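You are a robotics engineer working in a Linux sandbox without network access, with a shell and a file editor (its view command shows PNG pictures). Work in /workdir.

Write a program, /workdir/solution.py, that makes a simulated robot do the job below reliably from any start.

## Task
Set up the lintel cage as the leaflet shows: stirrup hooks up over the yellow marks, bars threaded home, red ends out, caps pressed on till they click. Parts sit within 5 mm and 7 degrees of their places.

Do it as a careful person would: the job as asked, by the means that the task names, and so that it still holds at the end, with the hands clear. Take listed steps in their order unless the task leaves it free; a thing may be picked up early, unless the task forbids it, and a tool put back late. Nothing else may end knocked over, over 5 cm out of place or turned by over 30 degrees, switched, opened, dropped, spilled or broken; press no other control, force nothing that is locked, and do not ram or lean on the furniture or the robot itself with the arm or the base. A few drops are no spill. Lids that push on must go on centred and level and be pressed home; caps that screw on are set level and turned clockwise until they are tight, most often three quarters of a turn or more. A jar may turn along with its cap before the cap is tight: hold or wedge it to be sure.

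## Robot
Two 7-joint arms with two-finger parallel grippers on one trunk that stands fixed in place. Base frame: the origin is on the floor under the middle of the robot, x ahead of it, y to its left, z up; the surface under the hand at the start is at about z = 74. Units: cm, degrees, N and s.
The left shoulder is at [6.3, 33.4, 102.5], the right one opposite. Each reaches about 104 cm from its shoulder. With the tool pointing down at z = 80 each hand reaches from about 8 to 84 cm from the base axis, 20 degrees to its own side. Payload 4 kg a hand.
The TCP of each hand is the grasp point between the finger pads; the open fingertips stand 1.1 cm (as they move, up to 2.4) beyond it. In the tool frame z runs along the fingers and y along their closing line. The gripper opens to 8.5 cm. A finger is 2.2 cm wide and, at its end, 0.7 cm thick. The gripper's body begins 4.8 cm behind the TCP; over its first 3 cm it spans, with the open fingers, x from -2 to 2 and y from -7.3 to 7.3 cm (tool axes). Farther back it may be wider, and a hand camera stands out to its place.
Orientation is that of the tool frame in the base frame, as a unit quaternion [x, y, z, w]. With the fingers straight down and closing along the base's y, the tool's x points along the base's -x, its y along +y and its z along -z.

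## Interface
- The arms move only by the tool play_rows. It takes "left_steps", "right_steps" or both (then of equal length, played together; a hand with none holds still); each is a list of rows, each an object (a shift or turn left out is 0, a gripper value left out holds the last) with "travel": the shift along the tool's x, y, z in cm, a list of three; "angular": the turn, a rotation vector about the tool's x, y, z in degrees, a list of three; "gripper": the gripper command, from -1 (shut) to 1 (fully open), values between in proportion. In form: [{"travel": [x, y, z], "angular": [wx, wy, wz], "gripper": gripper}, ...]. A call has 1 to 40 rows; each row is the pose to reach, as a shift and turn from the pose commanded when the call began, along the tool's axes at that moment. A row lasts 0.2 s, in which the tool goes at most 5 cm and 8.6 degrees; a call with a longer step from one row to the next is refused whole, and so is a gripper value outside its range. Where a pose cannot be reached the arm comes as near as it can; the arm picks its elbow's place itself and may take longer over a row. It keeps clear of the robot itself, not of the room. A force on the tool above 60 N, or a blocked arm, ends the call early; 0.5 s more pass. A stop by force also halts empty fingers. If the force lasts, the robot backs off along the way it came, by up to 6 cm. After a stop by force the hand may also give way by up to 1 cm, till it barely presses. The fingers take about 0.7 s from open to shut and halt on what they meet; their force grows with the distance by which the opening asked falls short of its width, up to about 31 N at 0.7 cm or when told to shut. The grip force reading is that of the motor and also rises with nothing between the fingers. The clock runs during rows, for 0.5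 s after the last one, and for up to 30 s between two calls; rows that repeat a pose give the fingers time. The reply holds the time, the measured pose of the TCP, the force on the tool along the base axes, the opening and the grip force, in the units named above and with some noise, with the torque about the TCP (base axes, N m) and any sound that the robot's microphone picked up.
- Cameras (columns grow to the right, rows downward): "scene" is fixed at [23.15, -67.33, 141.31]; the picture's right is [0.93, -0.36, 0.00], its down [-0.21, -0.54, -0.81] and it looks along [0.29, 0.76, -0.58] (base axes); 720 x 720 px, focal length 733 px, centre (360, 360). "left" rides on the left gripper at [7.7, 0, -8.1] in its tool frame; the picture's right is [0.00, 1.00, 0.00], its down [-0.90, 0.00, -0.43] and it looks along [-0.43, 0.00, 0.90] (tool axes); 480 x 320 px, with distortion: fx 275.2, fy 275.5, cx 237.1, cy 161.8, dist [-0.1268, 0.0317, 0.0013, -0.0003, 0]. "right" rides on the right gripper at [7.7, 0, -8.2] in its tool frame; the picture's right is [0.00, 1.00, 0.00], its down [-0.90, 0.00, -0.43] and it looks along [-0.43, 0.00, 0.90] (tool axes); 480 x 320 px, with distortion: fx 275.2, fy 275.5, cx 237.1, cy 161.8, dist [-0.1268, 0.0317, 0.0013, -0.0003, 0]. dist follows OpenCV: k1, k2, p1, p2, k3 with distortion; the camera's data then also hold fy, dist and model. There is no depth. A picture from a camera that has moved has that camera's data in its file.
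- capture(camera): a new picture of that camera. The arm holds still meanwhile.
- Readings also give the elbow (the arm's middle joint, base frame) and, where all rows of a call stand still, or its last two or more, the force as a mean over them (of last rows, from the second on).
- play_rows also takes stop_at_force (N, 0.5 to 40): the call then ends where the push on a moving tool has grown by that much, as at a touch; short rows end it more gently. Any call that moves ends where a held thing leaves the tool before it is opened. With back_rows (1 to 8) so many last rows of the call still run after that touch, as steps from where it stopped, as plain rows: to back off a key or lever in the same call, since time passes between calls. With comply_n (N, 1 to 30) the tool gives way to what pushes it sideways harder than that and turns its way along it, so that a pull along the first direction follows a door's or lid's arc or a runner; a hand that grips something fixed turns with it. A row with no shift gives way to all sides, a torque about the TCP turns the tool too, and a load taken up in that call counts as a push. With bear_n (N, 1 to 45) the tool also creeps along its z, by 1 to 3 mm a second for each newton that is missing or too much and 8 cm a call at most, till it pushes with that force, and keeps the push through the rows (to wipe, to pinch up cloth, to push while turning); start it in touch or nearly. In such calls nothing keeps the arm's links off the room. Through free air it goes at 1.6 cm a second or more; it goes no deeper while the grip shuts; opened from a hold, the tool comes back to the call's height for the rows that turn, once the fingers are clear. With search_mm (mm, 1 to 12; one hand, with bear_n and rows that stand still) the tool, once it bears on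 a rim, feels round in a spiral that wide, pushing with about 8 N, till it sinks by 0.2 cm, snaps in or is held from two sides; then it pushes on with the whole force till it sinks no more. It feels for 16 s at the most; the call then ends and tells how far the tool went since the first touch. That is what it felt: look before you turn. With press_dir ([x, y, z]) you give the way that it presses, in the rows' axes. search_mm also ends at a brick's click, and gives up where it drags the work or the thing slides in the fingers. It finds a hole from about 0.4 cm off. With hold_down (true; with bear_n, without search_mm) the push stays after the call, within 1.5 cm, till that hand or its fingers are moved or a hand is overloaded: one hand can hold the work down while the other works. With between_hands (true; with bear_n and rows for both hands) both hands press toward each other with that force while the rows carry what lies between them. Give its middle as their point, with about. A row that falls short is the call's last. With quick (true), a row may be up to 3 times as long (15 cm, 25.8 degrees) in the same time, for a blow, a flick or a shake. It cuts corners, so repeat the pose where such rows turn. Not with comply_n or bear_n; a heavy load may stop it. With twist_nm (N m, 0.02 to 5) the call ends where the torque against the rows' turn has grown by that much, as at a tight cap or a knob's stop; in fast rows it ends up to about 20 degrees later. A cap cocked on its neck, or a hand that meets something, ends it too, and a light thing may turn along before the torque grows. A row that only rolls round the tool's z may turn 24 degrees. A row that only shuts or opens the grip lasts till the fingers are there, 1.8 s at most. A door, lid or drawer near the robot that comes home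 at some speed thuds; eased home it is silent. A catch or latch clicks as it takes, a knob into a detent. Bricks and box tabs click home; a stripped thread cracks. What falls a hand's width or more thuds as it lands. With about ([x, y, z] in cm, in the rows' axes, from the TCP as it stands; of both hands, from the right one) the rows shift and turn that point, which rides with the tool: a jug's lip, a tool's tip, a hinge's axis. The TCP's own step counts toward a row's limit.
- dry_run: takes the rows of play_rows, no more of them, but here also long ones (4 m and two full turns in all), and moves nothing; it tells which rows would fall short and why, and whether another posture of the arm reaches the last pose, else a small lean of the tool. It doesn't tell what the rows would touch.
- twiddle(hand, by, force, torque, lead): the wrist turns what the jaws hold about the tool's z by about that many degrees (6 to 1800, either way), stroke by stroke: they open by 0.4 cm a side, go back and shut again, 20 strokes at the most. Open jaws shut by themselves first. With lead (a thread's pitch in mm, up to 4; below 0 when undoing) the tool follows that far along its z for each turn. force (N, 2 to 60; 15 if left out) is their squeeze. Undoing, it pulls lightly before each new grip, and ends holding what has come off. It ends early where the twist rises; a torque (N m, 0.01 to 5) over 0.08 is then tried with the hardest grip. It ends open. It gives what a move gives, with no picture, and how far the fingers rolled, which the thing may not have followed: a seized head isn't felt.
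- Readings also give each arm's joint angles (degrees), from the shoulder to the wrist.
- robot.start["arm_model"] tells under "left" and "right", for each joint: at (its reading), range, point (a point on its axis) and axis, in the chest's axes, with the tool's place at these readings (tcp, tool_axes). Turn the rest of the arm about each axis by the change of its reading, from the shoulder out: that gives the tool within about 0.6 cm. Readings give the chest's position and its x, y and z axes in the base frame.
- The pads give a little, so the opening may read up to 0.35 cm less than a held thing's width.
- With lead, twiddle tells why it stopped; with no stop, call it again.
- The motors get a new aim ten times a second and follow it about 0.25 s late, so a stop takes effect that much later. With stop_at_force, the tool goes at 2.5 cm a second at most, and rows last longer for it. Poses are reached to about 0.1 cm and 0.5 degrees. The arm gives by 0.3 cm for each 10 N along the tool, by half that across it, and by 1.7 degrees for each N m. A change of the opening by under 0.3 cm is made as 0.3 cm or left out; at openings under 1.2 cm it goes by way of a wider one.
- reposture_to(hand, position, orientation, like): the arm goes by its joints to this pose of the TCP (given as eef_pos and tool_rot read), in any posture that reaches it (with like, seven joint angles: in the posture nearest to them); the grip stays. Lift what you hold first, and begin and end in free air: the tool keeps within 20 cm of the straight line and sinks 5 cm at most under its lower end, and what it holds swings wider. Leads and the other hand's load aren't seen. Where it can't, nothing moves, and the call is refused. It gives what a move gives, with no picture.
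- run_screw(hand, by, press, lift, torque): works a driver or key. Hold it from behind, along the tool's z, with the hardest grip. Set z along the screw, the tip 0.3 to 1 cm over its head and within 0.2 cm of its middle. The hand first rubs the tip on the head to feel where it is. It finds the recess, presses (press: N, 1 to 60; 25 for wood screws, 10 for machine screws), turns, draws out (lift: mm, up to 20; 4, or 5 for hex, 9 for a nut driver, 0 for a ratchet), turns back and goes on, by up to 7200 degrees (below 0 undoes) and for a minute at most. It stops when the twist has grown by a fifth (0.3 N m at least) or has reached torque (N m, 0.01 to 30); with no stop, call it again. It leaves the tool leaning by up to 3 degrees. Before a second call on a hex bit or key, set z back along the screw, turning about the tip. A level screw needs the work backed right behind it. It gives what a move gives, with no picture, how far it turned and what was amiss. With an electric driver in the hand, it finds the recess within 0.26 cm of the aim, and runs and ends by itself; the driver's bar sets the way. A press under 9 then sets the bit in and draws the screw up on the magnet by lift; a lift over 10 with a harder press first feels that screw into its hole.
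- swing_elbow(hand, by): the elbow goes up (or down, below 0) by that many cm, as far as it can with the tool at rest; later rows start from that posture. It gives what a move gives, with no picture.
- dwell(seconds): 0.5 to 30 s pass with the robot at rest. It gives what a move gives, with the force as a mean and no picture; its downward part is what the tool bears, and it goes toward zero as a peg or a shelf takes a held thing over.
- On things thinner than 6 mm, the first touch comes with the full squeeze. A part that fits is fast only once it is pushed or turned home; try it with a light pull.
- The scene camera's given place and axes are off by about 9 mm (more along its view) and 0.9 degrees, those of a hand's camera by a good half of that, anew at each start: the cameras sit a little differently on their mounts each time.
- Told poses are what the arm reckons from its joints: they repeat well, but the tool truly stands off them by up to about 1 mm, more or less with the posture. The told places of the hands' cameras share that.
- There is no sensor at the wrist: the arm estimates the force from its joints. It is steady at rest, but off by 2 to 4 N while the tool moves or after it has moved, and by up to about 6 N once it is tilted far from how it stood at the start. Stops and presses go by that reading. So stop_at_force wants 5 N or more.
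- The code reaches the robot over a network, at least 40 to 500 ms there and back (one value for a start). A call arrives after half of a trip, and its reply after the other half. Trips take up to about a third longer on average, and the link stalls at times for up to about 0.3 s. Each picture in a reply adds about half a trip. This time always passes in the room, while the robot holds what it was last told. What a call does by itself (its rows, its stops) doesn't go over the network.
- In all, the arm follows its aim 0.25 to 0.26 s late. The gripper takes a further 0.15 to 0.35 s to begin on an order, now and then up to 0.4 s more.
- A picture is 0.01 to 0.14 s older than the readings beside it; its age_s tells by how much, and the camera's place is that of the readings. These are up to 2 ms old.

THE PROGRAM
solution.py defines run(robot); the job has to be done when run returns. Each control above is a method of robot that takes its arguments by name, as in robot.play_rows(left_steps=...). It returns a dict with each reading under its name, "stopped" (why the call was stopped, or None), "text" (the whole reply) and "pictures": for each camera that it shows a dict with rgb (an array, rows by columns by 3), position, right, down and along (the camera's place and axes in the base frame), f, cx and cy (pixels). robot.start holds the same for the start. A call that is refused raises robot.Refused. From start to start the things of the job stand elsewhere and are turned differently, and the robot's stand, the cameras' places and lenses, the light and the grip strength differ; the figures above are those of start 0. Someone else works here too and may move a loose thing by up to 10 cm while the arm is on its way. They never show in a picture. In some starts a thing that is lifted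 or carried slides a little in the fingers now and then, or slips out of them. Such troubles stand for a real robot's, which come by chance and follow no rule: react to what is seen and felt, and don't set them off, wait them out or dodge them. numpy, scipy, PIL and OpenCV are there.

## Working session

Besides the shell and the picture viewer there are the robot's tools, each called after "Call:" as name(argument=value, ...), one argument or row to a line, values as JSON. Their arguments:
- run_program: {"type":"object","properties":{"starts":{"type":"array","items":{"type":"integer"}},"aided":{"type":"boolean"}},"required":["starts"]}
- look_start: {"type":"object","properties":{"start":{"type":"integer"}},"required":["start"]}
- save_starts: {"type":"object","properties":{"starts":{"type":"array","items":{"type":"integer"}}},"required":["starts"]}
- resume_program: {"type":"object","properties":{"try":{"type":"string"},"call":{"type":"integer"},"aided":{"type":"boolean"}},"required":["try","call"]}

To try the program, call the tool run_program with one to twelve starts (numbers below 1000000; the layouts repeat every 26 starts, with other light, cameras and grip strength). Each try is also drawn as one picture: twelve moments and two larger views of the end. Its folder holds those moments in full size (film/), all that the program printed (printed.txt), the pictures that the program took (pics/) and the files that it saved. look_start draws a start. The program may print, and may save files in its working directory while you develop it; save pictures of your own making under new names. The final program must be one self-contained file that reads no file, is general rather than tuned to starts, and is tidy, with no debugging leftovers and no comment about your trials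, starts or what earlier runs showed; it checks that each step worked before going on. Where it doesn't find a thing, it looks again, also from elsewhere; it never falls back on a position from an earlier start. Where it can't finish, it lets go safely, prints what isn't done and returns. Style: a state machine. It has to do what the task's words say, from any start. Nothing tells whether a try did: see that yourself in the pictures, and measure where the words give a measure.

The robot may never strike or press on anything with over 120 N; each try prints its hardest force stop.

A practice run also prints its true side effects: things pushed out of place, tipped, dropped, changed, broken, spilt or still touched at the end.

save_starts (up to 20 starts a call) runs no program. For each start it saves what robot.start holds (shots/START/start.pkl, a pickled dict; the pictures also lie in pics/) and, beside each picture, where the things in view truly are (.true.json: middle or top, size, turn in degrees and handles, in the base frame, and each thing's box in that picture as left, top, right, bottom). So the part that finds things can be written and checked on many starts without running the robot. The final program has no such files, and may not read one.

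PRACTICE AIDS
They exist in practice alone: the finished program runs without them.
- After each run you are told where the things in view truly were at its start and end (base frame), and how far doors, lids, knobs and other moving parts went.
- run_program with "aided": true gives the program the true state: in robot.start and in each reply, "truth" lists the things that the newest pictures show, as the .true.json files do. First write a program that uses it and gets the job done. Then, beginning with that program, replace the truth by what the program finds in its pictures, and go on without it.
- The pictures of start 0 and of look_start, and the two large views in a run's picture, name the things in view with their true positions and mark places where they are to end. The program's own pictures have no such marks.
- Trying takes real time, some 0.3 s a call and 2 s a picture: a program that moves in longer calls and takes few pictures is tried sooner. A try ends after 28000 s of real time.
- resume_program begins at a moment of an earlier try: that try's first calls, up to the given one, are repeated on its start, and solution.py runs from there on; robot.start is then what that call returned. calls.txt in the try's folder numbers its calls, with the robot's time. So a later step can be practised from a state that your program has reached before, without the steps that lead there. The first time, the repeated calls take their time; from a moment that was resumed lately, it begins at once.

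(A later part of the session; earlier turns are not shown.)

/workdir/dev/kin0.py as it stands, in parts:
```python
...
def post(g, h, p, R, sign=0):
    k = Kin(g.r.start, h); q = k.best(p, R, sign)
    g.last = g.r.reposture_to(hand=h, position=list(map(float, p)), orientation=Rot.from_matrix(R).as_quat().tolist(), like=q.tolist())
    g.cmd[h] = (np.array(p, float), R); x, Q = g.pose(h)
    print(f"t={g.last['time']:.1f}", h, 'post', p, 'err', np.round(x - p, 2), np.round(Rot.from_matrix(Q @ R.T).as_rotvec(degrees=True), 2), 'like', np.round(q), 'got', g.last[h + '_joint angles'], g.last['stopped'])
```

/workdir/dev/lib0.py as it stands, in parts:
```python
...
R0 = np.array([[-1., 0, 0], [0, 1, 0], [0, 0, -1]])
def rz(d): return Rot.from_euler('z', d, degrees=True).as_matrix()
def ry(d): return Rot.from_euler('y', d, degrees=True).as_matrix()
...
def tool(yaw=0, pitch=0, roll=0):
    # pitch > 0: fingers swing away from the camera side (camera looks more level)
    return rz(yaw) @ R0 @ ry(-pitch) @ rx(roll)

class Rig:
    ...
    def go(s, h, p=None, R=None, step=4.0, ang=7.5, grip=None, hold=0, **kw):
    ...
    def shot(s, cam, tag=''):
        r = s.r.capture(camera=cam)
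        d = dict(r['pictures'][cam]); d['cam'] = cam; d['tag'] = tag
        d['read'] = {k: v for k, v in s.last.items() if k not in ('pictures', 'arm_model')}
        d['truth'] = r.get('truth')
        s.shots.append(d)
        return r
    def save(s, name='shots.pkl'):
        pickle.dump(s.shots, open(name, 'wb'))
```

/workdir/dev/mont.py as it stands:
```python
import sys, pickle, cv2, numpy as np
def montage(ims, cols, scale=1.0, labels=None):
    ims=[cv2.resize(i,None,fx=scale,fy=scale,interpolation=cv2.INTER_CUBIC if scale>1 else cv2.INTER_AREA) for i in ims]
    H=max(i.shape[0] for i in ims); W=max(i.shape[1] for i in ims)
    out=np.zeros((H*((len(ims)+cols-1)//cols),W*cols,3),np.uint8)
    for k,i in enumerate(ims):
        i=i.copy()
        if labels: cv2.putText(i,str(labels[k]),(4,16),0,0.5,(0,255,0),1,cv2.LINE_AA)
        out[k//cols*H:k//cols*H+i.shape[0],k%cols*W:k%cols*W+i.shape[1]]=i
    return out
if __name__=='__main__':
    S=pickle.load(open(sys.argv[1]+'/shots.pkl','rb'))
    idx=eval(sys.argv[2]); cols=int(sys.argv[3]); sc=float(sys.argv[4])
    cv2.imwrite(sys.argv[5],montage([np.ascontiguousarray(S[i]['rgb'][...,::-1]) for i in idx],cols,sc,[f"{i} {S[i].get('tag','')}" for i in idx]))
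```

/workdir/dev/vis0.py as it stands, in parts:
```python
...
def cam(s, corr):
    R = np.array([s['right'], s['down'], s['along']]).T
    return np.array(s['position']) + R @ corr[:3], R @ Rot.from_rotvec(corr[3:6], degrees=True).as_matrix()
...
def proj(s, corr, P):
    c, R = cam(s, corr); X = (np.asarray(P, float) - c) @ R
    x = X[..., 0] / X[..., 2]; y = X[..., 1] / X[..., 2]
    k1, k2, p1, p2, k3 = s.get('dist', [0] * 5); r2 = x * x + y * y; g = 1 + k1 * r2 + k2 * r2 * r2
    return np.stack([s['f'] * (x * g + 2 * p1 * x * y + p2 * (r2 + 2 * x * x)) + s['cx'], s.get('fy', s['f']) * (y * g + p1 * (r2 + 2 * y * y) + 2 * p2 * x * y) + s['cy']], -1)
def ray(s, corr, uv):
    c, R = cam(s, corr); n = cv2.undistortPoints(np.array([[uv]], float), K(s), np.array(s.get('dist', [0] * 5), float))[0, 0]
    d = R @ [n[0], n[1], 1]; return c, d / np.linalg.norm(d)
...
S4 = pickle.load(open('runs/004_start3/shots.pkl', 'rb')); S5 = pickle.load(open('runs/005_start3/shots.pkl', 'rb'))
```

```bash
cd /workdir; cat > dev/t3.py <<'EOF'
exec(open('dev/vis0.py').read())
from mont import montage
from scipy.ndimage import map_coordinates
V=[S4[i] for i in (0,1,2,3,4,5,7,16)]+[S5[i] for i in (0,1,2,3,4,5,7,8,9,14,15,16,17,18,19,22)]
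par=dict(x=57.6,y=17.7,z=77.5,yaw=-.46,pitch=5.5,ma=5.7,mb=7.0,mw=1.4,px=5.2,pw=.75,z0=1.2,z1=4.2,hx=3.15,hl=1.3,hu=9.7,yf=15,yi=15,yo=17.5,r1=1.05,r2=.65,r3=1.05,by=0,bd=0)
names=list(par); x0=np.r_[[-0.335,0.299,0.387,-0.206,0.576,0.256],np.zeros(6),list(par.values())]
def model(x):
    p=dict(zip(names,x[12:])); P=[];N=[];F=[];C=[]
    def rect(c,a,b,f):
        for u,v in ((a,b),(-a,b),(b,a),(-b,a)):
            for t in (-.6,-.2,.2,.6): P.append(c+u+t*v);N.append(u/np.linalg.norm(u));F.append(f);C.append(0)
    for k in range(5):
        s=-1 if k%2==0 else 1; y=(k-2)*p['pitch']
        rect(np.array([s*(p['ma']+p['mb'])/2,y,0]),np.array([(p['mb']-p['ma'])/2,0,0]),np.array([0,p['mw'],0]),[0,0,1])
        rect(np.array([s*p['px'],y,(p['z0']+p['z1'])/2]),np.array([0,0,(p['z1']-p['z0'])/2]),np.array([0,p['pw'],0]),[s,0,0])
    for y,r,f in ((p['yf'],p['r1'],-1),(-p['yi'],p['r2'],1),(-p['yo'],p['r3'],-1)):
        for hx in (-p['hx'],p['hx']):
            for hz in (p['hl'],p['hu']):
                for a in np.arange(16)*np.pi/8:
                    n=np.array([np.cos(a),0,np.sin(a)]);P.append([hx,y,hz]+r*n);N.append(n);F.append([0,f,0]);C.append(1)
    R=Rot.from_euler('z',p['yaw'],degrees=True).as_matrix(); o=np.array([p['x'],p['y'],p['z']])
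    return np.array(P)@R.T+o,np.array(N)@R.T,np.array(F,float)@R.T,np.array(C),R,o
B=[([-5.5,15.02,0],[5.5,17,11.8]),([-5.5,-17.4,0],[5.5,-15.1,11.8])]+[([min(s*3.9,s*5.1),k*5.5-.9,0],[max(s*3.9,s*5.1),k*5.5+.9,4.8]) for s in(-1,1) for k in range(-2,3)]
def hidden(c,P):
    h=np.zeros(len(P),bool); d=c-P; P=P+d/np.linalg.norm(d,axis=1)[:,None]*.6
    for lo,hi in B:
        a=(np.array(lo)-.1-P)/d;b=(np.array(hi)+.1-P)/d;t0=np.minimum(a,b).max(1);t1=np.maximum(a,b).min(1);h|=(t0<t1)&(t1>0)
    return h
x=x0.copy()
for rng in (12,8,5,3,2,2):
    P,N,F,C,R,o=model(x);obs=[]
    for s in V:
        k=0 if s['cam']=='left' else 6;cr=x[k:k+6];c,Rc=cam(s,cr)
        im=s['rgb'].astype(np.float32);ch=[(im[...,0]+im[...,1])/2-im[...,2],-im[...,0]]
        uv=proj(s,cr,P);t=proj(s,cr,P+.01*np.cross(N,F))-uv;n=np.c_[-t[:,1],t[:,0]];n/=np.linalg.norm(n,axis=1)[:,None];n*=np.sign(((proj(s,cr,P+.01*N)-uv)*n).sum(1))[:,None]
        d=c-P;d/=np.linalg.norm(d,axis=1)[:,None]
        ok=((d*F).sum(1)>.25)&(uv>5).all(1)&(uv<[474,314]).all(1)&(-d@Rc[:,2]>.6)&~hidden((c-o)@R,(P-o)@R)
        ts=np.arange(-rng-1,rng+1.01,.25)
        I=[];Q=[]
        for i in np.where(ok)[0]:
            q=uv[i]+ts[:,None]*n[i];pr=map_coordinates(ch[C[i]],[q[:,1],q[:,0]],order=1);g=pr[:-8]-pr[8:];j=g.argmax()
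            if g[j]<20 or j in(0,len(g)-1):continue
            a,b=max(j-5,0),j+6;w=np.maximum(g[a:b]-.6*g[j],0);I.append(i);Q.append(uv[i]+n[i]*(w@ts[4:-4][a:b])/w.sum())
        if I:obs.append((s,k,np.array(I),np.array(Q),n[I]))
    def res(x):
        P=model(x)[0]
        return np.concatenate([((proj(s,x[k:k+6],P[I])-Q)*n).sum(1)+x[-2:][C[I]] for s,k,I,Q,n in obs]+[(x-x0)*.3])
    r=least_squares(res,x,loss='cauchy',f_scale=max(.3,rng/6),max_nfev=15);x=r.x;print(rng,len(r.fun),np.median(np.abs(r.fun)))
print(x[:6],x[6:12]);print({k:round(float(v),3) for k,v in zip(names,x[12:])})
P=model(x)[0]
print([(len(I),round(float(np.median(np.abs(((proj(s,x[k:k+6],P[I])-Q)*n).sum(1)+x[-2:][C[I]]))),2)) for s,k,I,Q,n in obs])
np.save('dev/cal3.npy',x)
EOF
PYTHONPATH=dev python3 dev/t3.py; python3 - <<'EOF'
import sys; sys.path.insert(0,'dev')
exec(open('dev/vis0.py').read())
from mont import montage
c=lambda s,u,v,w:cv2.resize(s['rgb'][v:v+w,u:u+w,::-1],(640,640),interpolation=cv2.INTER_CUBIC)
cv2.imwrite('v/a1.png',montage([c(S5[16],140,105,190),c(S4[3],170,90,160),c(S5[5],195,70,90)],3))
EOF
```

```text
Traceback (most recent call last):
  File "/workdir/dev/t3.py", line 1, in <module>
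    exec(open('dev/vis0.py').read())
    ~~~~^^^^^^^^^^^^^^^^^^^^^^^^^^^^
  File "<string>", line 1, in <module>
ModuleNotFoundError: No module named 'cv2'
```

View /workdir/v/a1.png

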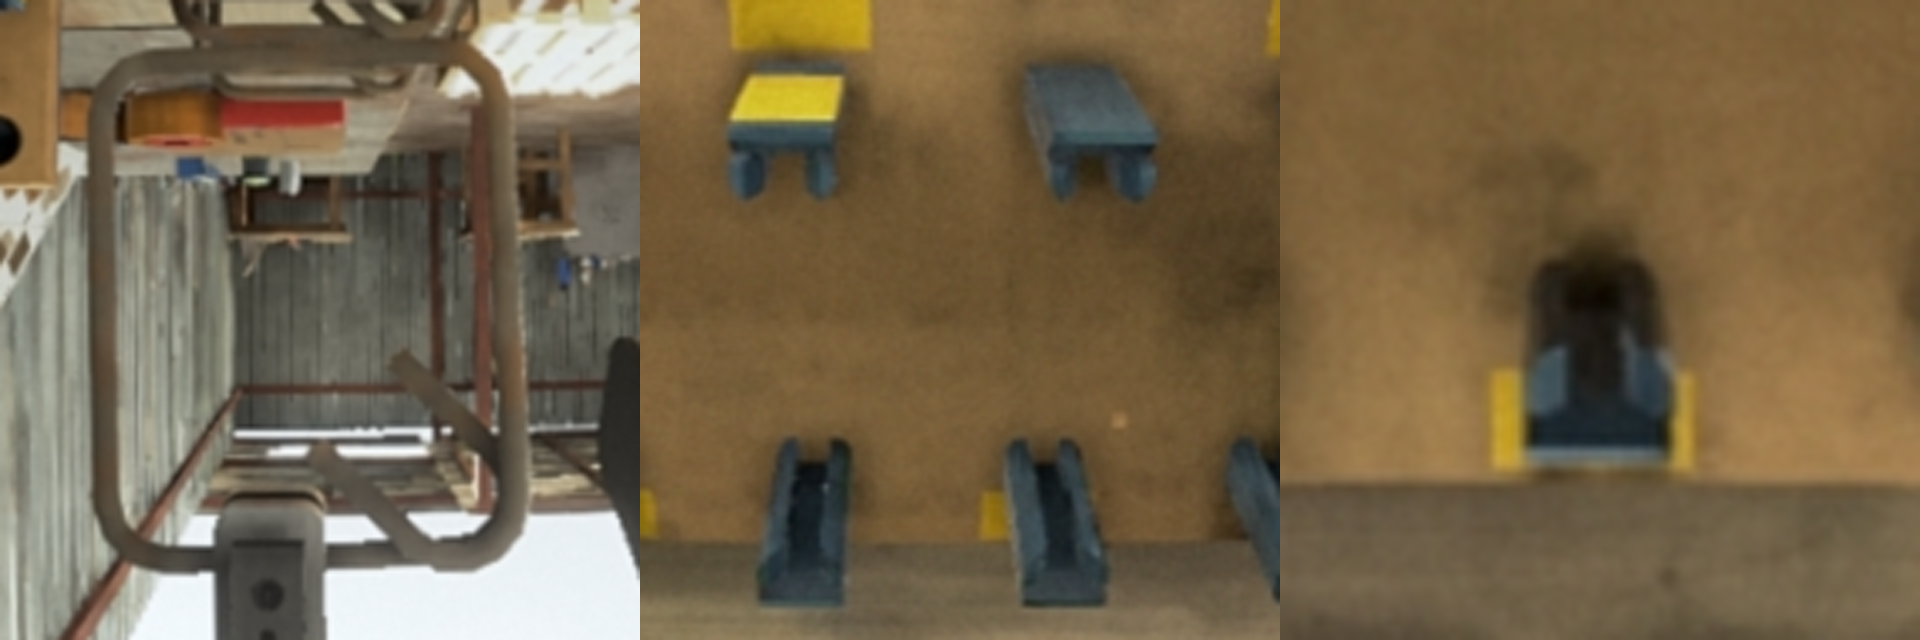

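```bash
cd /workdir; python3 dev/t3.py
```

```text
12 2706 0.24091108646053383
8 2719 0.19940464554909354
5 2677 0.18729159849153743
3 2663 0.17662764776313034
2 2642 0.16941063036454174
2 2643 0.16856002969136635
[-0.192  0.208  0.495 -0.298  0.439 -0.113] [ 0.411  0.053 -0.592 -0.344  0.384  0.418]
{'x': 57.481, 'y': 17.751, 'z': 77.493, 'yaw': -0.156, 'pitch': 5.498, 'ma': 5.542, 'mb': 6.884, 'mw': 1.358, 'px': 5.26, 'pw': 0.884, 'z0': 1.264, 'z1': 3.963, 'hx': 3.125, 'hl': 1.303, 'hu': 9.57, 'yf': 15.012, 'yi': 15.032, 'yo': 17.388, 'r1': 1.205, 'r2': 0.584, 'r3': 1.1, 'by': 0.421, 'bd': -0.289}
[(177, 0.09), (91, 0.17), (186, 0.15), (165, 0.16), (102, 0.21), (78, 0.15), (82, 0.14), (78, 0.93), (198, 0.12), (174, 0.2), (94, 0.12), (92, 0.23), (96, 0.17), (125, 0.18), (102, 0.18), (97, 0.29), (125, 0.15), (78, 0.24), (55, 0.11), (120, 0.15), (168, 0.24), (49, 0.34), (48, 0.34), (28, 0.13)]
```

```bash
cd /workdir; cat > dev/t4.py <<'EOF'
exec(open('dev/vis0.py').read())
from mont import montage
from scipy.ndimage import map_coordinates
cal=np.load('dev/cal3.npy')
par=dict(w=4.2,h=5.2,rc=1.35,a1=0,a2=.33,b=-.33,r=.3,bias=0)
names=list(par)
poses=[[40,y,80.25,0,0,0] for y in (30.7,25.7,20.7,15.7,10.7)]+[[40,10.9,93.6,0,0,3]]
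x0=np.r_[list(par.values()),np.ravel(poses)];n0=len(par)
def shape(x):
    p=dict(zip(names,x));w,h,rc=p['w'],p['h'],p['rc'];P=[];T=[]
    def line(a,b,n):
        a=np.array(a);b=np.array(b)
        for t in (np.arange(n)+.5)/n:P.append(a+(b-a)*t);T.append((b-a)/np.linalg.norm(b-a))
    def arc(cx,cz,y,a0,a1,n):
        for a in np.radians(a0+(a1-a0)*(np.arange(n)+.5)/n):P.append([cx+rc*np.cos(a),y,cz+rc*np.sin(a)]);T.append([-np.sin(a),0,np.cos(a)])
    u,v=w-rc,h-rc;s=.7071
    line([u,p['a1'],h],[-u,p['a2'],h],10);line([w,0,v],[w,0,-v],12);line([u,0,-h],[-u,0,-h],10);line([-w,0,-v],[-w,p['b'],v],12)
    arc(u,v,p['a1']/2,0,90,4);arc(u,-v,0,-90,0,4);arc(-u,-v,0,180,270,4)
    line([-u-rc*s+.5,p['a2'],v-rc*s-.5],[-u-rc*s+2,p['a2'],v-rc*s-2],4);line([-u+rc*s+.5,p['b'],v+rc*s-.5],[-u+rc*s+2,p['b'],v+rc*s-2],4)
    return np.array(P),np.array(T),p['r']
def model(x,k):
    P,T,r=shape(x);q=x[n0+6*k:n0+6*k+6];R=Rot.from_rotvec(q[3:],degrees=True).as_matrix();return P@R.T+q[:3],T@R.T,r
def edges(s,cr,P,T,r,sg):
    c,_=cam(s,cr);N=np.cross(T,P-c);N/=np.linalg.norm(N,axis=1)[:,None];return proj(s,cr,P+sg*r*N),proj(s,cr,P)
V=[(s,k) for s in [S4[0],S4[1],S5[0],S5[5],S5[6],S5[7],S5[9],S5[10],S5[11]] for k in range(5)]+[(S5[i],5) for i in (16,17,18)]
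x=x0.copy()
for rng in (4,3,2,1.5,1.5):
    obs=[]
    for s,k in V:
        cr=cal[:6] if s['cam']=='left' else cal[6:12];P,T,r=model(x,k);im=np.sqrt(s['rgb'].astype(np.float32))
        for sg in(-1,1):
            uv,m=edges(s,cr,P,T,r,sg);t=proj(s,cr,P+.01*T)-m;n=np.c_[-t[:,1],t[:,0]];n/=np.linalg.norm(n,axis=1)[:,None];n*=np.sign(((uv-m)*n).sum(1))[:,None]
            ts=np.arange(-rng-1,rng+1.01,.25);I=[];Q=[]
            for i in np.where((uv>5).all(1)&(uv<[474,314]).all(1)&(P[:,2]>78.5))[0]:
                q=uv[i]+ts[:,None]*n[i];pr=np.array([map_coordinates(im[...,c],[q[:,1],q[:,0]],order=1) for c in range(3)]);g=np.linalg.norm(pr[:,:-8]-pr[:,8:],axis=0);j=g.argmax()
                if g[j]<1 or j in(0,len(g)-1):continue
                a,b=max(j-4,0),j+5;w=np.maximum(g[a:b]-.7*g[j],0);I.append(i);Q.append(uv[i]+n[i]*(w@ts[4:-4][a:b])/w.sum())
            if I:obs.append((s,cr,k,sg,np.array(I),np.array(Q),n[I]))
    def res(x):
        M=[model(x,k) for k in range(6)]
        return np.concatenate([((edges(s,cr,M[k][0][I],M[k][1][I],M[k][2],sg)[0]-Q)*n).sum(1)+x[n0-1] for s,cr,k,sg,I,Q,n in obs]+[(x-x0)*.3])
    r=least_squares(res,x,loss='cauchy',f_scale=.5,max_nfev=8);x=r.x;print(rng,len(r.fun),np.median(np.abs(r.fun)))
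print({k:round(float(v),3) for k,v in zip(names,x)});print(x[n0:].reshape(-1,6))
ims=[]
for s,ks,box in ((S4[1],range(5),(50,50,290,230)),(S5[17],[5],(140,130,380,310))):
    im=cv2.resize(s['rgb'][...,::-1],None,fx=4,fy=4,interpolation=cv2.INTER_CUBIC);cr=cal[:6] if s['cam']=='left' else cal[6:12]
    for k in ks:
        for sg in(-1,1):
            for u in edges(s,cr,*model(x,k),sg)[0]:cv2.circle(im,tuple(np.round(u*4+1.5).astype(int)),1,(0,255,0),-1)
    ims.append(im[box[1]*4:box[3]*4,box[0]*4:box[2]*4])
cv2.imwrite('v/a1.png',montage(ims,2))
c=cal[:6];h=lambda u,v:(u/4+170-.375,v/4+90-.375)
def at(s,cr,uv,ax,val):
    o,d=ray(s,cr,uv);return o+d*(val-o[ax])/d[ax]-cal[12:15]
print('post top outer',at(S4[3],c,h(150,140),0,57.48-5.22))
for uv in [(320,346),(320,410),(320,462),(287,380),(333,380),(250,380),(380,380)]: print(at(S5[5],c,(uv[0]/7.11+195-.43,uv[1]/7.11+70-.43),2,77.5+4.7))
print('far top',at(S5[3],c,(272,252),1,17.75+15),at(S5[3],c,(145,250),1,17.75+15),at(S4[2],c,(432.5,119.5),2,77.5+11.5),at(S4[2],c,(436,120),2,77.5+11.5),'near',at(S5[14],cal[6:12],(260,284),1,17.75-17.39),at(S5[14],cal[6:12],(111,138),2,77.5),at(S5[14],cal[6:12],(273,136),2,77.5))
c=cal[6:12]
for n,uv in dict(redend=(211,255),redstart=(352,252)).items():print(n,at(S4[8],c,(uv[0]/2-.25,uv[1]/2-.25),2,76.1)+cal[12:15])
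print('tip',at(S4[9],c,(683/2-.25,254/2-.25),2,76.1)+cal[12:15])
for n,uv in dict(dome=(388,430),r1=(408,369),r2=(434,369),r3=(412,490),r4=(434,490),s1=(517,399),s2=(517,457)).items():print(n,at(S4[11],c,(uv[0]/2-.25,uv[1]/2-.25),2,76.4)+cal[12:15])
EOF
python3 dev/t4.py
```

```text
4 3087 0.7379958485309078
3 3101 0.5220278264398631
2 2978 0.4428201535974926
1.5 2765 0.38313166164882656
1.5 2749 0.3791355282320737
{'w': 4.189, 'h': 5.223, 'rc': 1.213, 'a1': -0.029, 'a2': 0.195, 'b': -0.354, 'r': 0.311, 'bias': -0.393}
[[40.029 30.741 80.212  1.715 -0.158 -0.981]
 [39.995 25.771 80.216  2.151  0.256 -1.056]
 [39.965 20.799 80.242  2.566  0.384 -0.632]
 [39.948 15.775 80.249  2.1   -0.008 -0.845]
 [39.959 10.769 80.261  1.742 -0.225 -0.737]
 [40.046 10.858 93.525  0.29  -1.295  2.03 ]]
post top outer [-5.221  0.28   5.06 ]
[-3.71   0.027  4.707]
[-4.479  0.019  4.707]
[-5.118  0.013  4.707]
[-4.117  0.402  4.707]
[-4.116 -0.127  4.707]
[-4.119  0.828  4.707]
[-4.113 -0.668  4.707]
far top [-5.24  14.999 12.304] [ 5.104 14.999 12.186] [-5.253 16.924 11.507] [-5.223 17.232 11.507] near [ -5.516 -17.391  11.559] [  6.857 -17.811   0.007] [ -7.091 -17.94    0.007]
redend [ 39.703 -37.946  76.1  ]
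redstart [ 39.69  -33.292  76.1  ]
tip [39.808  1.346 76.1  ]
dome [ 65.896 -21.174  76.4  ]
r1 [ 63.643 -20.398  76.4  ]
r2 [ 63.648 -19.617  76.4  ]
r3 [ 68.433 -20.555  76.4  ]
r4 [ 68.434 -19.803  76.4  ]
s1 [ 64.743 -17.092  76.4  ]
s2 [ 67.024 -17.017  76.4  ]
```

View /workdir/v/a1.png

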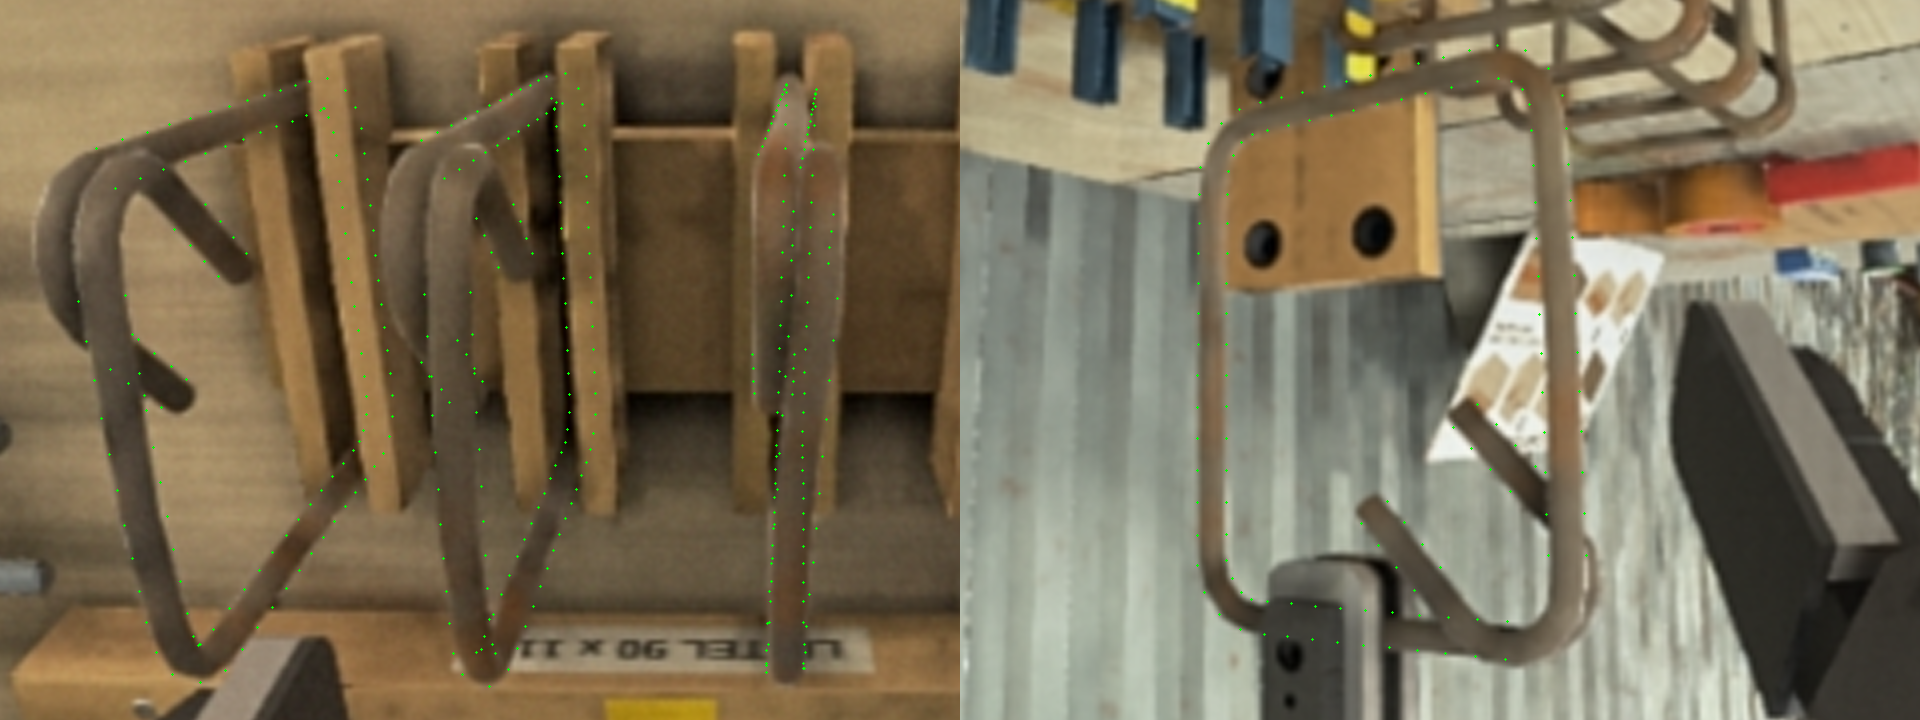

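```bash
cd /workdir
cat > dev/e3.py <<'EOF'
REF = np.array([[40.0,30.7],[40,25.7],[40,20.7],[40,15.7],[39.9,10.7],[35.9,-18.1],[39.8,-18.1],[43.8,-18.2],[47.9,-18.2],[65.9,-11.2],[65.9,-19],[65.8,-26.8],[65.8,-34.6]])
import builtins
LOG = open('log.txt', 'w')
def print(*a): builtins.print(*a, file=LOG, flush=True)
def run(robot):
    g = Rig(robot); L, Rt = 'left', 'right'
    T = robot.start['truth']
    if len([t for t in T if t['name'] != 'leaflet']) != 13: builtins.print('truth short'); return
    P = np.array([t['centre'][:2] for t in T[:13]]); a = REF - REF.mean(0); b = P - P.mean(0)
    th = np.degrees(np.arctan2((a[:, 0] * b[:, 1] - a[:, 1] * b[:, 0]).sum(), (a * b).sum()))
    yaw = th - .17; RJ = rz(yaw); o = np.r_[P.mean(0) + rz(th)[:2, :2] @ ([57.48, 17.72] - REF.mean(0)), 77.5]
    J = lambda *p: o + RJ @ np.array(p, float); up = np.array([0, 0, 1.]); Y = RJ[:, 1]
    def near(name, p, say=True):
        c = [t for t in g.last.get('truth', []) if name in t['name']]
        if not c: return None
        t = min(c, key=lambda t: np.linalg.norm(np.array(t['centre']) - p))
        print('   TRUTH', name, np.round(RJ.T @ (t['centre'] - o), 2), 'off', np.round(RJ.T @ (t['centre'] - p), 2), 'yaw', round(t['yaw'] - yaw, 1), t['tilt'], t['foot_top_z'], {k: v for k, v in g.last.items() if 'sound' in k or 'hear' in k})
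        return np.array(t['centre'])
    post(g, Rt, J(-12, -45, 20), tool(90 + yaw, 30))
    for k in range(5):
        c = np.array(T[4 - k]['centre']); ty = 182.9 if k % 2 == 0 else 2.9
        gp = c + RJ @ [.7, 0, 6.35]
        post(g, L, gp + 8 * up, tool(ty + yaw)); c = near('stirrup', c); gp = c + RJ @ [.7, 0, 6.35]
        g.go(L, gp + 3 * up, grip=-.35, hold=2); g.go(L, gp, step=1.5); g.go(L, grip=-1)
        g.go(L, gp + 10.5 * up, step=2); near('stirrup', c + 10.5 * up)
        s = 1 if k % 2 == 0 else -1; y = (k - 2) * 5.5
        tp = J(.7 * s, y + .1 * s, 11.9)
        if k % 2: g.go(L, gp + 17 * up); post(g, L, gp + 17 * up, tool(182.9 + yaw))
        g.go(L, J(-14, y, 19)); g.go(L, tp + 7 * up); near('stirrup', J(0, y, 12.52))
        g.go(L, tp + .1 * up, step=.5, stop_at_force=10); near('stirrup', J(0, y, 5.52))
        g.go(L, grip=-.35); g.go(L, tp + 6 * up); near('stirrup', J(0, y, 5.52))
    post(g, L, J(-14, 12, 18), tool(35 + yaw, 15)); g.shot(L); g.shot('scene')
    R = tool(90 + yaw, 30); z = R[:, 2]
    for row, hz in enumerate((1.3, 9.57)):
        for i, hx in enumerate((3.125, -3.125)):
            c = np.array(T[8 - 2 * row - i]['centre']); gp = c - 4.2 * Y - 1.3 * z
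            post(g, Rt, gp + 7 * up, R); c = near('bar', c); gp = c - 4.2 * Y - 1.3 * z
            g.go(Rt, gp + 3 * up, grip=-.3, hold=2); g.go(Rt, gp, step=1.5); g.go(Rt, grip=-1)
            g.go(Rt, gp + 5 * up - 3 * Y, step=2)
            at = lambda tip, d: J(hx, tip - d, hz) - 1.3 * z
            g.go(Rt, at(-19.5, 23.7) + 1.5 * up); g.go(Rt, at(-18.5, 23.7)); near('bar', J(hx, -38, hz))
            g.go(Rt, at(-8, 23.7), step=1, stop_at_force=12); near('bar', J(hx, -27.5, hz))
            g.go(Rt, at(3.7, 23.7), step=1, stop_at_force=12); near('bar', J(hx, -15.8, hz))
            g.go(Rt, grip=-.3); c = near('bar', J(hx, -15.8, hz)); tip = (c - o) @ Y + 19.5
            g.go(Rt, at(tip, 37.4)); g.shot(Rt, 'regrip'); g.go(Rt, grip=-1); near('bar', J(hx, -15.8, hz))
            g.go(Rt, at(14, 37.4), step=1, stop_at_force=12); near('bar', J(hx, -5.5, hz)); g.shot(L, 'far')
            g.go(Rt, at(17.6, 37.4), step=.3, stop_at_force=12); near('bar', J(hx, -2.5, hz))
            g.go(Rt, grip=-.3); g.go(Rt, g.cmd[Rt][0] + 5 * up - 3 * Y); near('bar', J(hx, -2.5, hz))
        for i, hx in enumerate((3.125, -3.125)):
            c = np.array(T[9 + 2 * row + i]['centre']); gp = c - 1.05 * Y - 1.3 * z
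            post(g, Rt, gp + 7 * up - 2 * Y, R); c = near('cap', c); gp = c - 1.05 * Y - 1.3 * z
            g.go(Rt, gp + 4 * up, grip=.3, hold=2); g.go(Rt, gp, step=1.5); g.go(Rt, grip=-1)
            g.go(Rt, gp + 5 * up, step=2); near('cap', c + 5 * up)
            e = (near('bar', J(hx, -2.5, hz)) - o) @ Y - 19.5
            at = lambda mouth: J(hx, mouth - 3, hz) - 1.3 * z
            g.go(Rt, at(e - 2) + 1.5 * up); g.go(Rt, at(e - .7)); near('cap', J(hx, e - 2.65, hz)); g.shot(Rt, 'cap')
            g.go(Rt, at(e + 3.2), step=.2, stop_at_force=40); near('cap', J(hx, e, hz)); print(g.last['text'][-300:])
            g.go(Rt, grip=.1); g.go(Rt, g.cmd[Rt][0] + 5 * up - 3 * Y); near('cap', J(hx, e, hz)); g.shot(Rt, 'on')
    g.save()
EOF
cat dev/lib0.py dev/kin0.py dev/e3.py > solution.py
```

```text
(no output)
```

Call:
run_program(
  starts=[3],
  aided=true,
)

```text
start 3: the program crashed; ended at 210 s after 92 calls; force stops 0; side effects: lintel bar2 is still touched; picture: runs/006_start3/film.png
truly, at the start (base frame, cm): lintel stirrup middle [40.0, 30.7, 80.3], turned -90.0 degrees; lintel stirrup middle [40.0, 25.7, 80.3], turned -90.0 degrees; lintel stirrup middle [40.0, 20.7, 80.3], turned -90.0 degrees; lintel stirrup middle [40.0, 15.7, 80.3], turned -90.0 degrees; lintel stirrup middle [39.9, 10.7, 80.3], turned -90.0 degrees; red-ended bar middle [35.9, -18.1, 76.1], turned 180.0 degrees; red-ended bar middle [39.8, -18.1, 76.1], turned 0.0 degrees; red-ended bar middle [43.8, -18.2, 76.1], turned 0.0 degrees; red-ended bar middle [47.9, -18.2, 76.1], turned 180.0 degrees; mushroom cap middle [65.9, -11.2, 76.4], turned 176.0 degrees; mushroom cap middle [65.9, -19.0, 76.4], turned 176.0 degrees; mushroom cap middle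 [65.8, -26.8, 76.4], turned 176.0 degrees; mushroom cap middle [65.8, -34.6, 76.4], turned 176.0 degrees
truly, at the end (base frame, cm): lintel stirrup middle [56.9, 25.5, 82.4], turned 91.0 degrees; lintel stirrup middle [55.2, 26.8, 79.2], turned 29.0 degrees; lintel stirrup middle [60.9, 27.3, 78.0], turned -90.0 degrees; lintel stirrup middle [52.5, 16.2, 78.0], turned 127.0 degrees; lintel stirrup middle [59.2, 7.2, 81.2], turned -93.0 degrees; red-ended bar middle [35.9, -18.1, 76.1], turned 180.0 degrees; red-ended bar middle [39.8, -18.1, 76.1], turned 0.0 degrees; red-ended bar middle [54.3, 1.9, 78.8], turned 5.0 degrees; red-ended bar middle [60.6, 10.3, 78.7], turned -177.0 degrees; mushroom cap middle [65.9, -11.2, 76.4], turned 176.0 degrees; mushroom cap middle [65.9, -19.0, 76.4], turned 176.0 degrees; mushroom cap middle [65.8, -26.8, 76.4], turned 176.0 degrees; mushroom cap middle [65.8, -34.6, 76.4], turned 176.0 degrees; leaflet middle [90.1, -2.9, 87.3], turned -89.0 degrees
Traceback (most recent call last):
  File "solution.py", line 136, in run
    g.go(Rt, at(17.6, 37.4), step=.3, stop_at_force=12); near('bar', J(hx, -2.5, hz))
    ~~~~^^^^^^^^^^^^^^^^^^^^^^^^^^^^^^^^^^^^^^^^^^^^^^^
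  File "solution.py", line 29, in go
    s.last = s.r.play_rows(**{h + '_steps': rows}, **kw)
             ~~~~~~~~~~~~~^^^^^^^^^^^^^^^^^^^^^^^^^^^^^^
Refused: the rows must be a list of 1 to 40 entries
```

```bash
cd /workdir; sed 's/  */ /g; s/ q \[[^]]*\]//; s/like.*got//' runs/006_start3/log.txt | cut -c1-230 | sed -n '1,34p;76,104p'
```

```text
t=11.3 right post [ 45.34653533 -27.24419726 97.5 ] err [0.02 0. 0.05] [ 0.33 -0.18 0.21]  [-13.2, 20.2, 1.4, 104.1, -32.4, 67.6, -59.6] None
t=21.3 left post [40.59999692 10.69792306 94.65 ] err [ 0.03 -0.04 0.01] [0.11 0.23 0.02]  [31.9, 20.1, -1.0, 101.3, 0.4, 58.8, -35.8] None
 TRUTH stirrup [-17.56 -7.07 2.8 ] off [0. 0. 0.] yaw -89.8 1 [74.7, 85.9] {}
t=23.4 left to [40.6 10.7 89.65] err [-0.01 0.01 0.04] [-0.11 -0.23 0.02] F [0.9, -0.6, 0.1] T [0.13, 0.12, -0.03] w 2.72 0.1 None
t=24.6 left to [40.6 10.7 86.65] err [-0.05 0.03 -0.02] [-0.11 -0.12 0.02] F [1.3, -0.1, -0.8] T [-0.04, 0.25, 0.08] w 2.72 0.0 None
t=26.2 left to [40.6 10.7 86.65] err [0.03 0.03 0.03] [-0.11 -0.23 -0.78] F [1.2, 2.1, -0.5] T [-0.01, 0.15, -0.51] w 0.72 32.1 None
t=28.2 left to [40.6 10.7 97.15] err [-0.04 0.01 0.06] [-0.11 -0.23 0.02] F [0.4, 0.2, -1.7] T [0.01, 0.15, 0.0] w 0.6 30.7 None
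 TRUTH stirrup [-17.56 -6.87 13.2 ] off [-0. 0.2 -0.1] yaw -84.8 3 [84.8, 96.5] {}
t=29.4 left to [43.45 6.76 96.5 ] err [ 0.01 -0.09 -0.04] [-0.11 -0.23 0.02] F [1.2, -0.4, -1.6] T [0.0, 0.25, -0.01] w 0.6 30.7 None
t=31.1 left to [58.15 6.82 96.4 ] err [ 0.04 -0.03 0.01] [0. 0. 0.13] F [0.5, 0.0, -1.0] T [0.01, 0.18, 0.08] w 0.6 30.5 None
 TRUTH stirrup [ 0.05 -10.72 12.3 ] off [ 0.05 0.28 -0.22] yaw -84.8 3 [84.1, 95.6] {}
t=33.6 left to [58.15 6.82 89.5 ] err [ 0.02 -0.12 4.09] [-0. 0.11 0.02] F [1.3, -1.1, -0.9] T [0.16, 0.34, -0.02] w 0.6 31.3 stopped in row 9 (left hand): the force on the tool changed by as much as was asked; the commanded pose 
 TRUTH stirrup [ 0.05 -10.72 9.6 ] off [0.05 0.28 4.08] yaw -84.8 5 [81.3, 92.9] {}
t=35.2 left to [58.17 6.7 93.59] err [-0.03 0.15 0.06] [-0.11 -0.12 0. ] F [1.1, -0.7, 0.0] T [0.15, 0.2, 0.01] w 2.8 0.1 None
t=36.2 left to [58.15 6.82 95.4 ] err [0. 0.15 0.04] [ 0. -0.11 -0. ] F [1.0, -0.8, 0.2] T [0.1, 0.26, -0.03] w 2.8 0.2 None
 TRUTH stirrup [ 1.45 -10.52 3.6 ] off [ 1.45 0.48 -1.92] yaw -92.8 50 [77.1, 85.2] {}
t=45.6 left post [40.69999692 15.69792306 94.65 ] err [-0.02 -0.01 0.02] [-0.11 -0.12 0.13]  [2.2, 20.2, -31.8, 105.1, 12.4, 58.0, 138.1] None
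 TRUTH stirrup [-17.47 -2.07 2.8 ] off [0. 0. 0.] yaw -89.8 1 [74.7, 85.9] {}
t=47.2 left to [40.7 15.7 89.65] err [-0.02 0.01 0. ] [-0.11 -0.12 0.13] F [0.8, 0.1, 0.0] T [0.02, 0.09, -0.11] w 2.8 0.0 None
t=48.4 left to [40.7 15.7 86.65] err [-0.04 0.05 -0.05] [ 0. -0.11 0.13] F [0.9, -0.4, -0.8] T [0.08, 0.08, 0.05] w 2.8 0.1 None
t=49.9 left to [40.7 15.7 86.65] err [ 0.07 0.04 -0.01] [ 0. -0.11 -0.78] F [2.3, 1.4, 0.0] T [0.13, 0.16, -0.54] w 0.72 32.0 None
t=51.9 left to [40.7 15.7 97.15] err [-0.01 -0.04 0.01] [-0.11 -0.12 0.02] F [0.0, -1.2, -2.0] T [0.12, -0.01, -0.05] w 0.6 30.6 None
 TRUTH stirrup [-17.47 -1.97 13.1 ] off [-0. 0.1 -0.2] yaw -85.8 4 [84.8, 96.5] {}
t=53.2 left to [ 40.7 15.7 103.65] err [0.02 0.02 0.08] [-0.11 -0.23 0.02] F [1.3, -0.9, -1.2] T [0.11, 0.28, -0.03] w 0.6 31.2 None
t=62.8 left post [ 40.69999692 15.69792306 103.65 ] err [0.01 0. 0.03] [0.11 0.23 0.02]  [24.1, 12.1, -2.7, 94.6, 0.6, 73.5, -29.8] None
t=64.2 left to [43.46 12.26 96.5 ] err [-0.01 -0.06 -0.1 ] [0. 0. 0.02] F [0.4, 0.2, -2.1] T [-0.14, 0.08, 0.07] w 0.6 30.2 None
t=66.0 left to [56.76 12.12 96.4 ] err [0.03 0.02 0.02] [-0.11 -0. 0.02] F [0.1, 0.0, -1.3] T [-0.07, 0.11, -0.03] w 0.6 30.3 None
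 TRUTH stirrup [ 0.04 -5.62 12.4 ] off [ 0.04 -0.12 -0.12] yaw 95.2 4 [84.0, 95.7] {}
t=68.6 left to [56.76 12.12 89.5 ] err [ 0.33 -0.06 3.97] [-0.33 -0.47 0.02] F [0.3, 0.0, -0.9] T [-0.02, 0.12, -0.09] w 0.6 30.7 stopped in row 9 (left hand): the force on the tool changed by as much as was asked; the commanded p
 TRUTH stirrup [ 0.14 -5.72 9.5 ] off [ 0.14 -0.22 3.98] yaw 95.2 6 [80.9, 93.0] {}
t=69.9 left to [57.09 12.06 93.47] err [0.01 0.01 0.02] [0. 0. 0.] F [0.3, 0.0, 0.1] T [0.01, 0.12, -0.1] w 2.8 0.1 None
t=70.9 left to [56.76 12.12 95.4 ] err [-0.02 0.05 0.02] [0. 0. 0.] F [0.2, -0.9, -0.3] T [0.21, 0.13, -0.01] w 2.8 0.1 None
 TRUTH stirrup [ 1.55 -10.52 3.6 ] off [ 1.55 -5.02 -1.92] yaw -91.8 50 [77.1, 85.2] {}
t=73.5 left post [40.69999692 20.69792306 94.65 ] err [-0.04 0.02 -0.01] [ 0.01 -0.23 0.13]  [19.2, 14.7, -0.2, 109.3, 0.1, 55.8, -22.3] None
t=135.3 left to [58.21 28.82 89.5 ] err [-0. -0.04 4.19] [ 0.12 -0.11 -0.21] F [-0.7, -0.5, 0.9] T [0.07, 0.1, 0.01] w 0.6 30.3 stopped in row 8 (left hand): the force on the tool changed by as much as was asked; the commanded pos
 TRUTH stirrup [-1.000e-02 1.128e+01 9.600e+00] off [-0.01 0.28 4.08] yaw -84.8 4 [81.3, 93.0] {}
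t=136.8 left to [58.21 28.78 93.69] err [0. 0. 0.] [-0. -0. 0.11] F [-0.1, -0.4, 0.6] T [0.09, 0.05, -0.01] w 2.8 0.0 None
t=137.8 left to [58.21 28.82 95.4 ] err [ 0.02 0.08 -0.09] [-0. -0. 0.11] F [0.3, -0.2, -0.6] T [0.06, 0.11, -0.03] w 2.8 0.1 None
 TRUTH stirrup [-0.6 7.78 4.9 ] off [-0.6 -3.22 -0.62] yaw 91.2 91 [81.5, 83.4] {}
t=145.2 left post [43.51566629 29.76148595 95.5 ] err [ 0.03 -0.04 0.03] [-0.16 0.13 -0.09]  [9.5, 9.3, -4.9, 117.0, 16.8, 45.1, 120.0] None
t=148.0 right post [ 47.88560978 -23.04997865 84.22583302] err [-0.01 0.05 -0.09] [ 0.23 0.16 -0.12]  [-8.2, 35.5, -0.5, 109.9, -42.1, 47.6, -50.0] None
 TRUTH bar [ -9.47 -35.95 -1.4 ] off [0. 0. 0.] yaw 180.2 90 [75.5, 76.7] {}
t=149.9 right to [ 47.89 -23.05 80.23] err [-0.03 -0. 0.02] [-0. 0.24 -0.1 ] F [-0.2, 0.6, -1.5] T [0.03, -0.41, -0.02] w 3.0 0.1 None
t=151.1 right to [ 47.89 -23.05 77.23] err [ 0.02 -0. 0. ] [-0. 0.24 -0.1 ] F [0.3, -0.5, 0.3] T [0.03, -0.32, 0.04] w 3.0 0.0 None
t=152.7 right to [ 47.89 -23.05 77.23] err [-0.01 0.02 0.05] [-0. 0.24 -0.1 ] F [0.7, 0.1, -0.3] T [0.01, -0.22, -0.06] w 0.96 31.7 None
t=154.1 right to [ 47.88 -26.05 82.23] err [-0.06 -0.08 0.05] [-0.26 0.34 -0.16] F [-1.1, 1.0, -4.6] T [-0.06, -0.5, 0.06] w 0.96 32.1 None
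t=155.8 right to [ 60.47 -26.14 81.43] err [ 0.01 -0.01 -0.04] [-0. -0.07 -0.19] F [-0.2, -0.3, -1.5] T [-0.18, -0.32, 0.03] w 0.96 31.6 None
t=156.8 right to [ 60.48 -25.14 79.93] err [0.02 0.01 0.04] [-0. 0.08 -0.14] F [-0.2, 0.2, -4.2] T [0.01, -0.19, -0.06] w 0.96 32.2 None
 TRUTH bar [ 3.23 -37.91 1.3 ] off [0.11 0.09 0. ] yaw 180.2 90 [78.2, 79.4] {}
t=161.7 right to [ 60.51 -14.64 79.93] err [-0.06 -0.01 -0.01] [ 0.08 0.01 -0.16] F [0.4, -2.0, -2.1] T [0.08, -0.15, 0.04] w 0.96 32.4 None
 TRUTH bar [ 3.1 -27.51 1.3 ] off [-0.02 -0.01 0. ] yaw 179.2 90 [78.1, 79.4] {}
t=167.2 right to [60.54 -2.94 79.93] err [-0.01 0.01 0.02] [ 0.08 0.01 -0.16] F [-0.7, -2.1, -2.0] T [0.22, -0.35, 0.07] w 0.96 31.6 None
 TRUTH bar [ 3.17 -15.81 1.3 ] off [ 0.04 -0.01 0. ] yaw 177.2 90 [78.0, 79.6] {}
t=168.6 right to [60.54 -2.94 79.93] err [ 0.02 -0.02 0.05] [ 0.08 0.01 -0.16] F [-0.5, -2.4, -0.4] T [0.32, -0.33, 0.1] w 3.0 0.1 None
 TRUTH bar [ 3.07 -15.81 1.3 ] off [-0.06 -0.01 0. ] yaw 180.2 90 [78.2, 79.3] {}
t=170.2 right to [ 60.5 -16.65 79.93] err [0.01 0. 0.06] [ 0.15 -0.07 -0.18] F [-1.2, 1.4, -1.7] T [0.01, -0.41, -0.23] w 3.0 0.0 None
t=172.1 right to [ 60.5 -16.65 79.93] err [-0.02 -0.01 -0.02] [-0. 0.04 0.01] F [-1.6, 1.2, -1.0] T [-0.17, -0.33, 0.0] w 0.96 31.7 None
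 TRUTH bar [ 3.07 -15.81 1.3 ] off [-0.06 -0.01 0. ] yaw 180.2 90 [78.2, 79.3] {}
t=176.8 right to [60.53 -6.34 79.93] err [ 0.01 -1.9 0.06] [-0.16 0.04 0.01] F [-2.9, -2.8, -1.1] T [0.14, -0.48, -0.06] w 0.96 31.8 stopped in row 11 (right hand): the force on the tool changed by as much as was asked; the comman
 TRUTH bar [ 3.14 -7.41 1.3 ] off [ 0.02 -1.91 0. ] yaw -177.8 90 [78.1, 79.4] {}
t=179.0 right to [60.54 -2.74 79.93] err [-0.02 -5.5 0.08] [-0.2 0.16 0.04] F [-2.8, -1.7, -1.0] T [-0.09, -0.44, -0.14] w 0.96 31.8 stopped in row 5 (right hand): the force on the tool changed by as much as was asked; the command
 TRUTH bar [ 3.14 -7.41 1.2 ] off [ 0.02 -4.91 -0.1 ] yaw -176.8 90 [78.0, 79.5] {}
t=180.5 right to [60.52 -8.24 80.01] err [ 0.02 -0.02 -0.12] [ 0.35 -0.31 -0.08] F [-1.9, -1.0, -2.0] T [0.17, -0.47, -0.1] w 3.0 0.0 None
```

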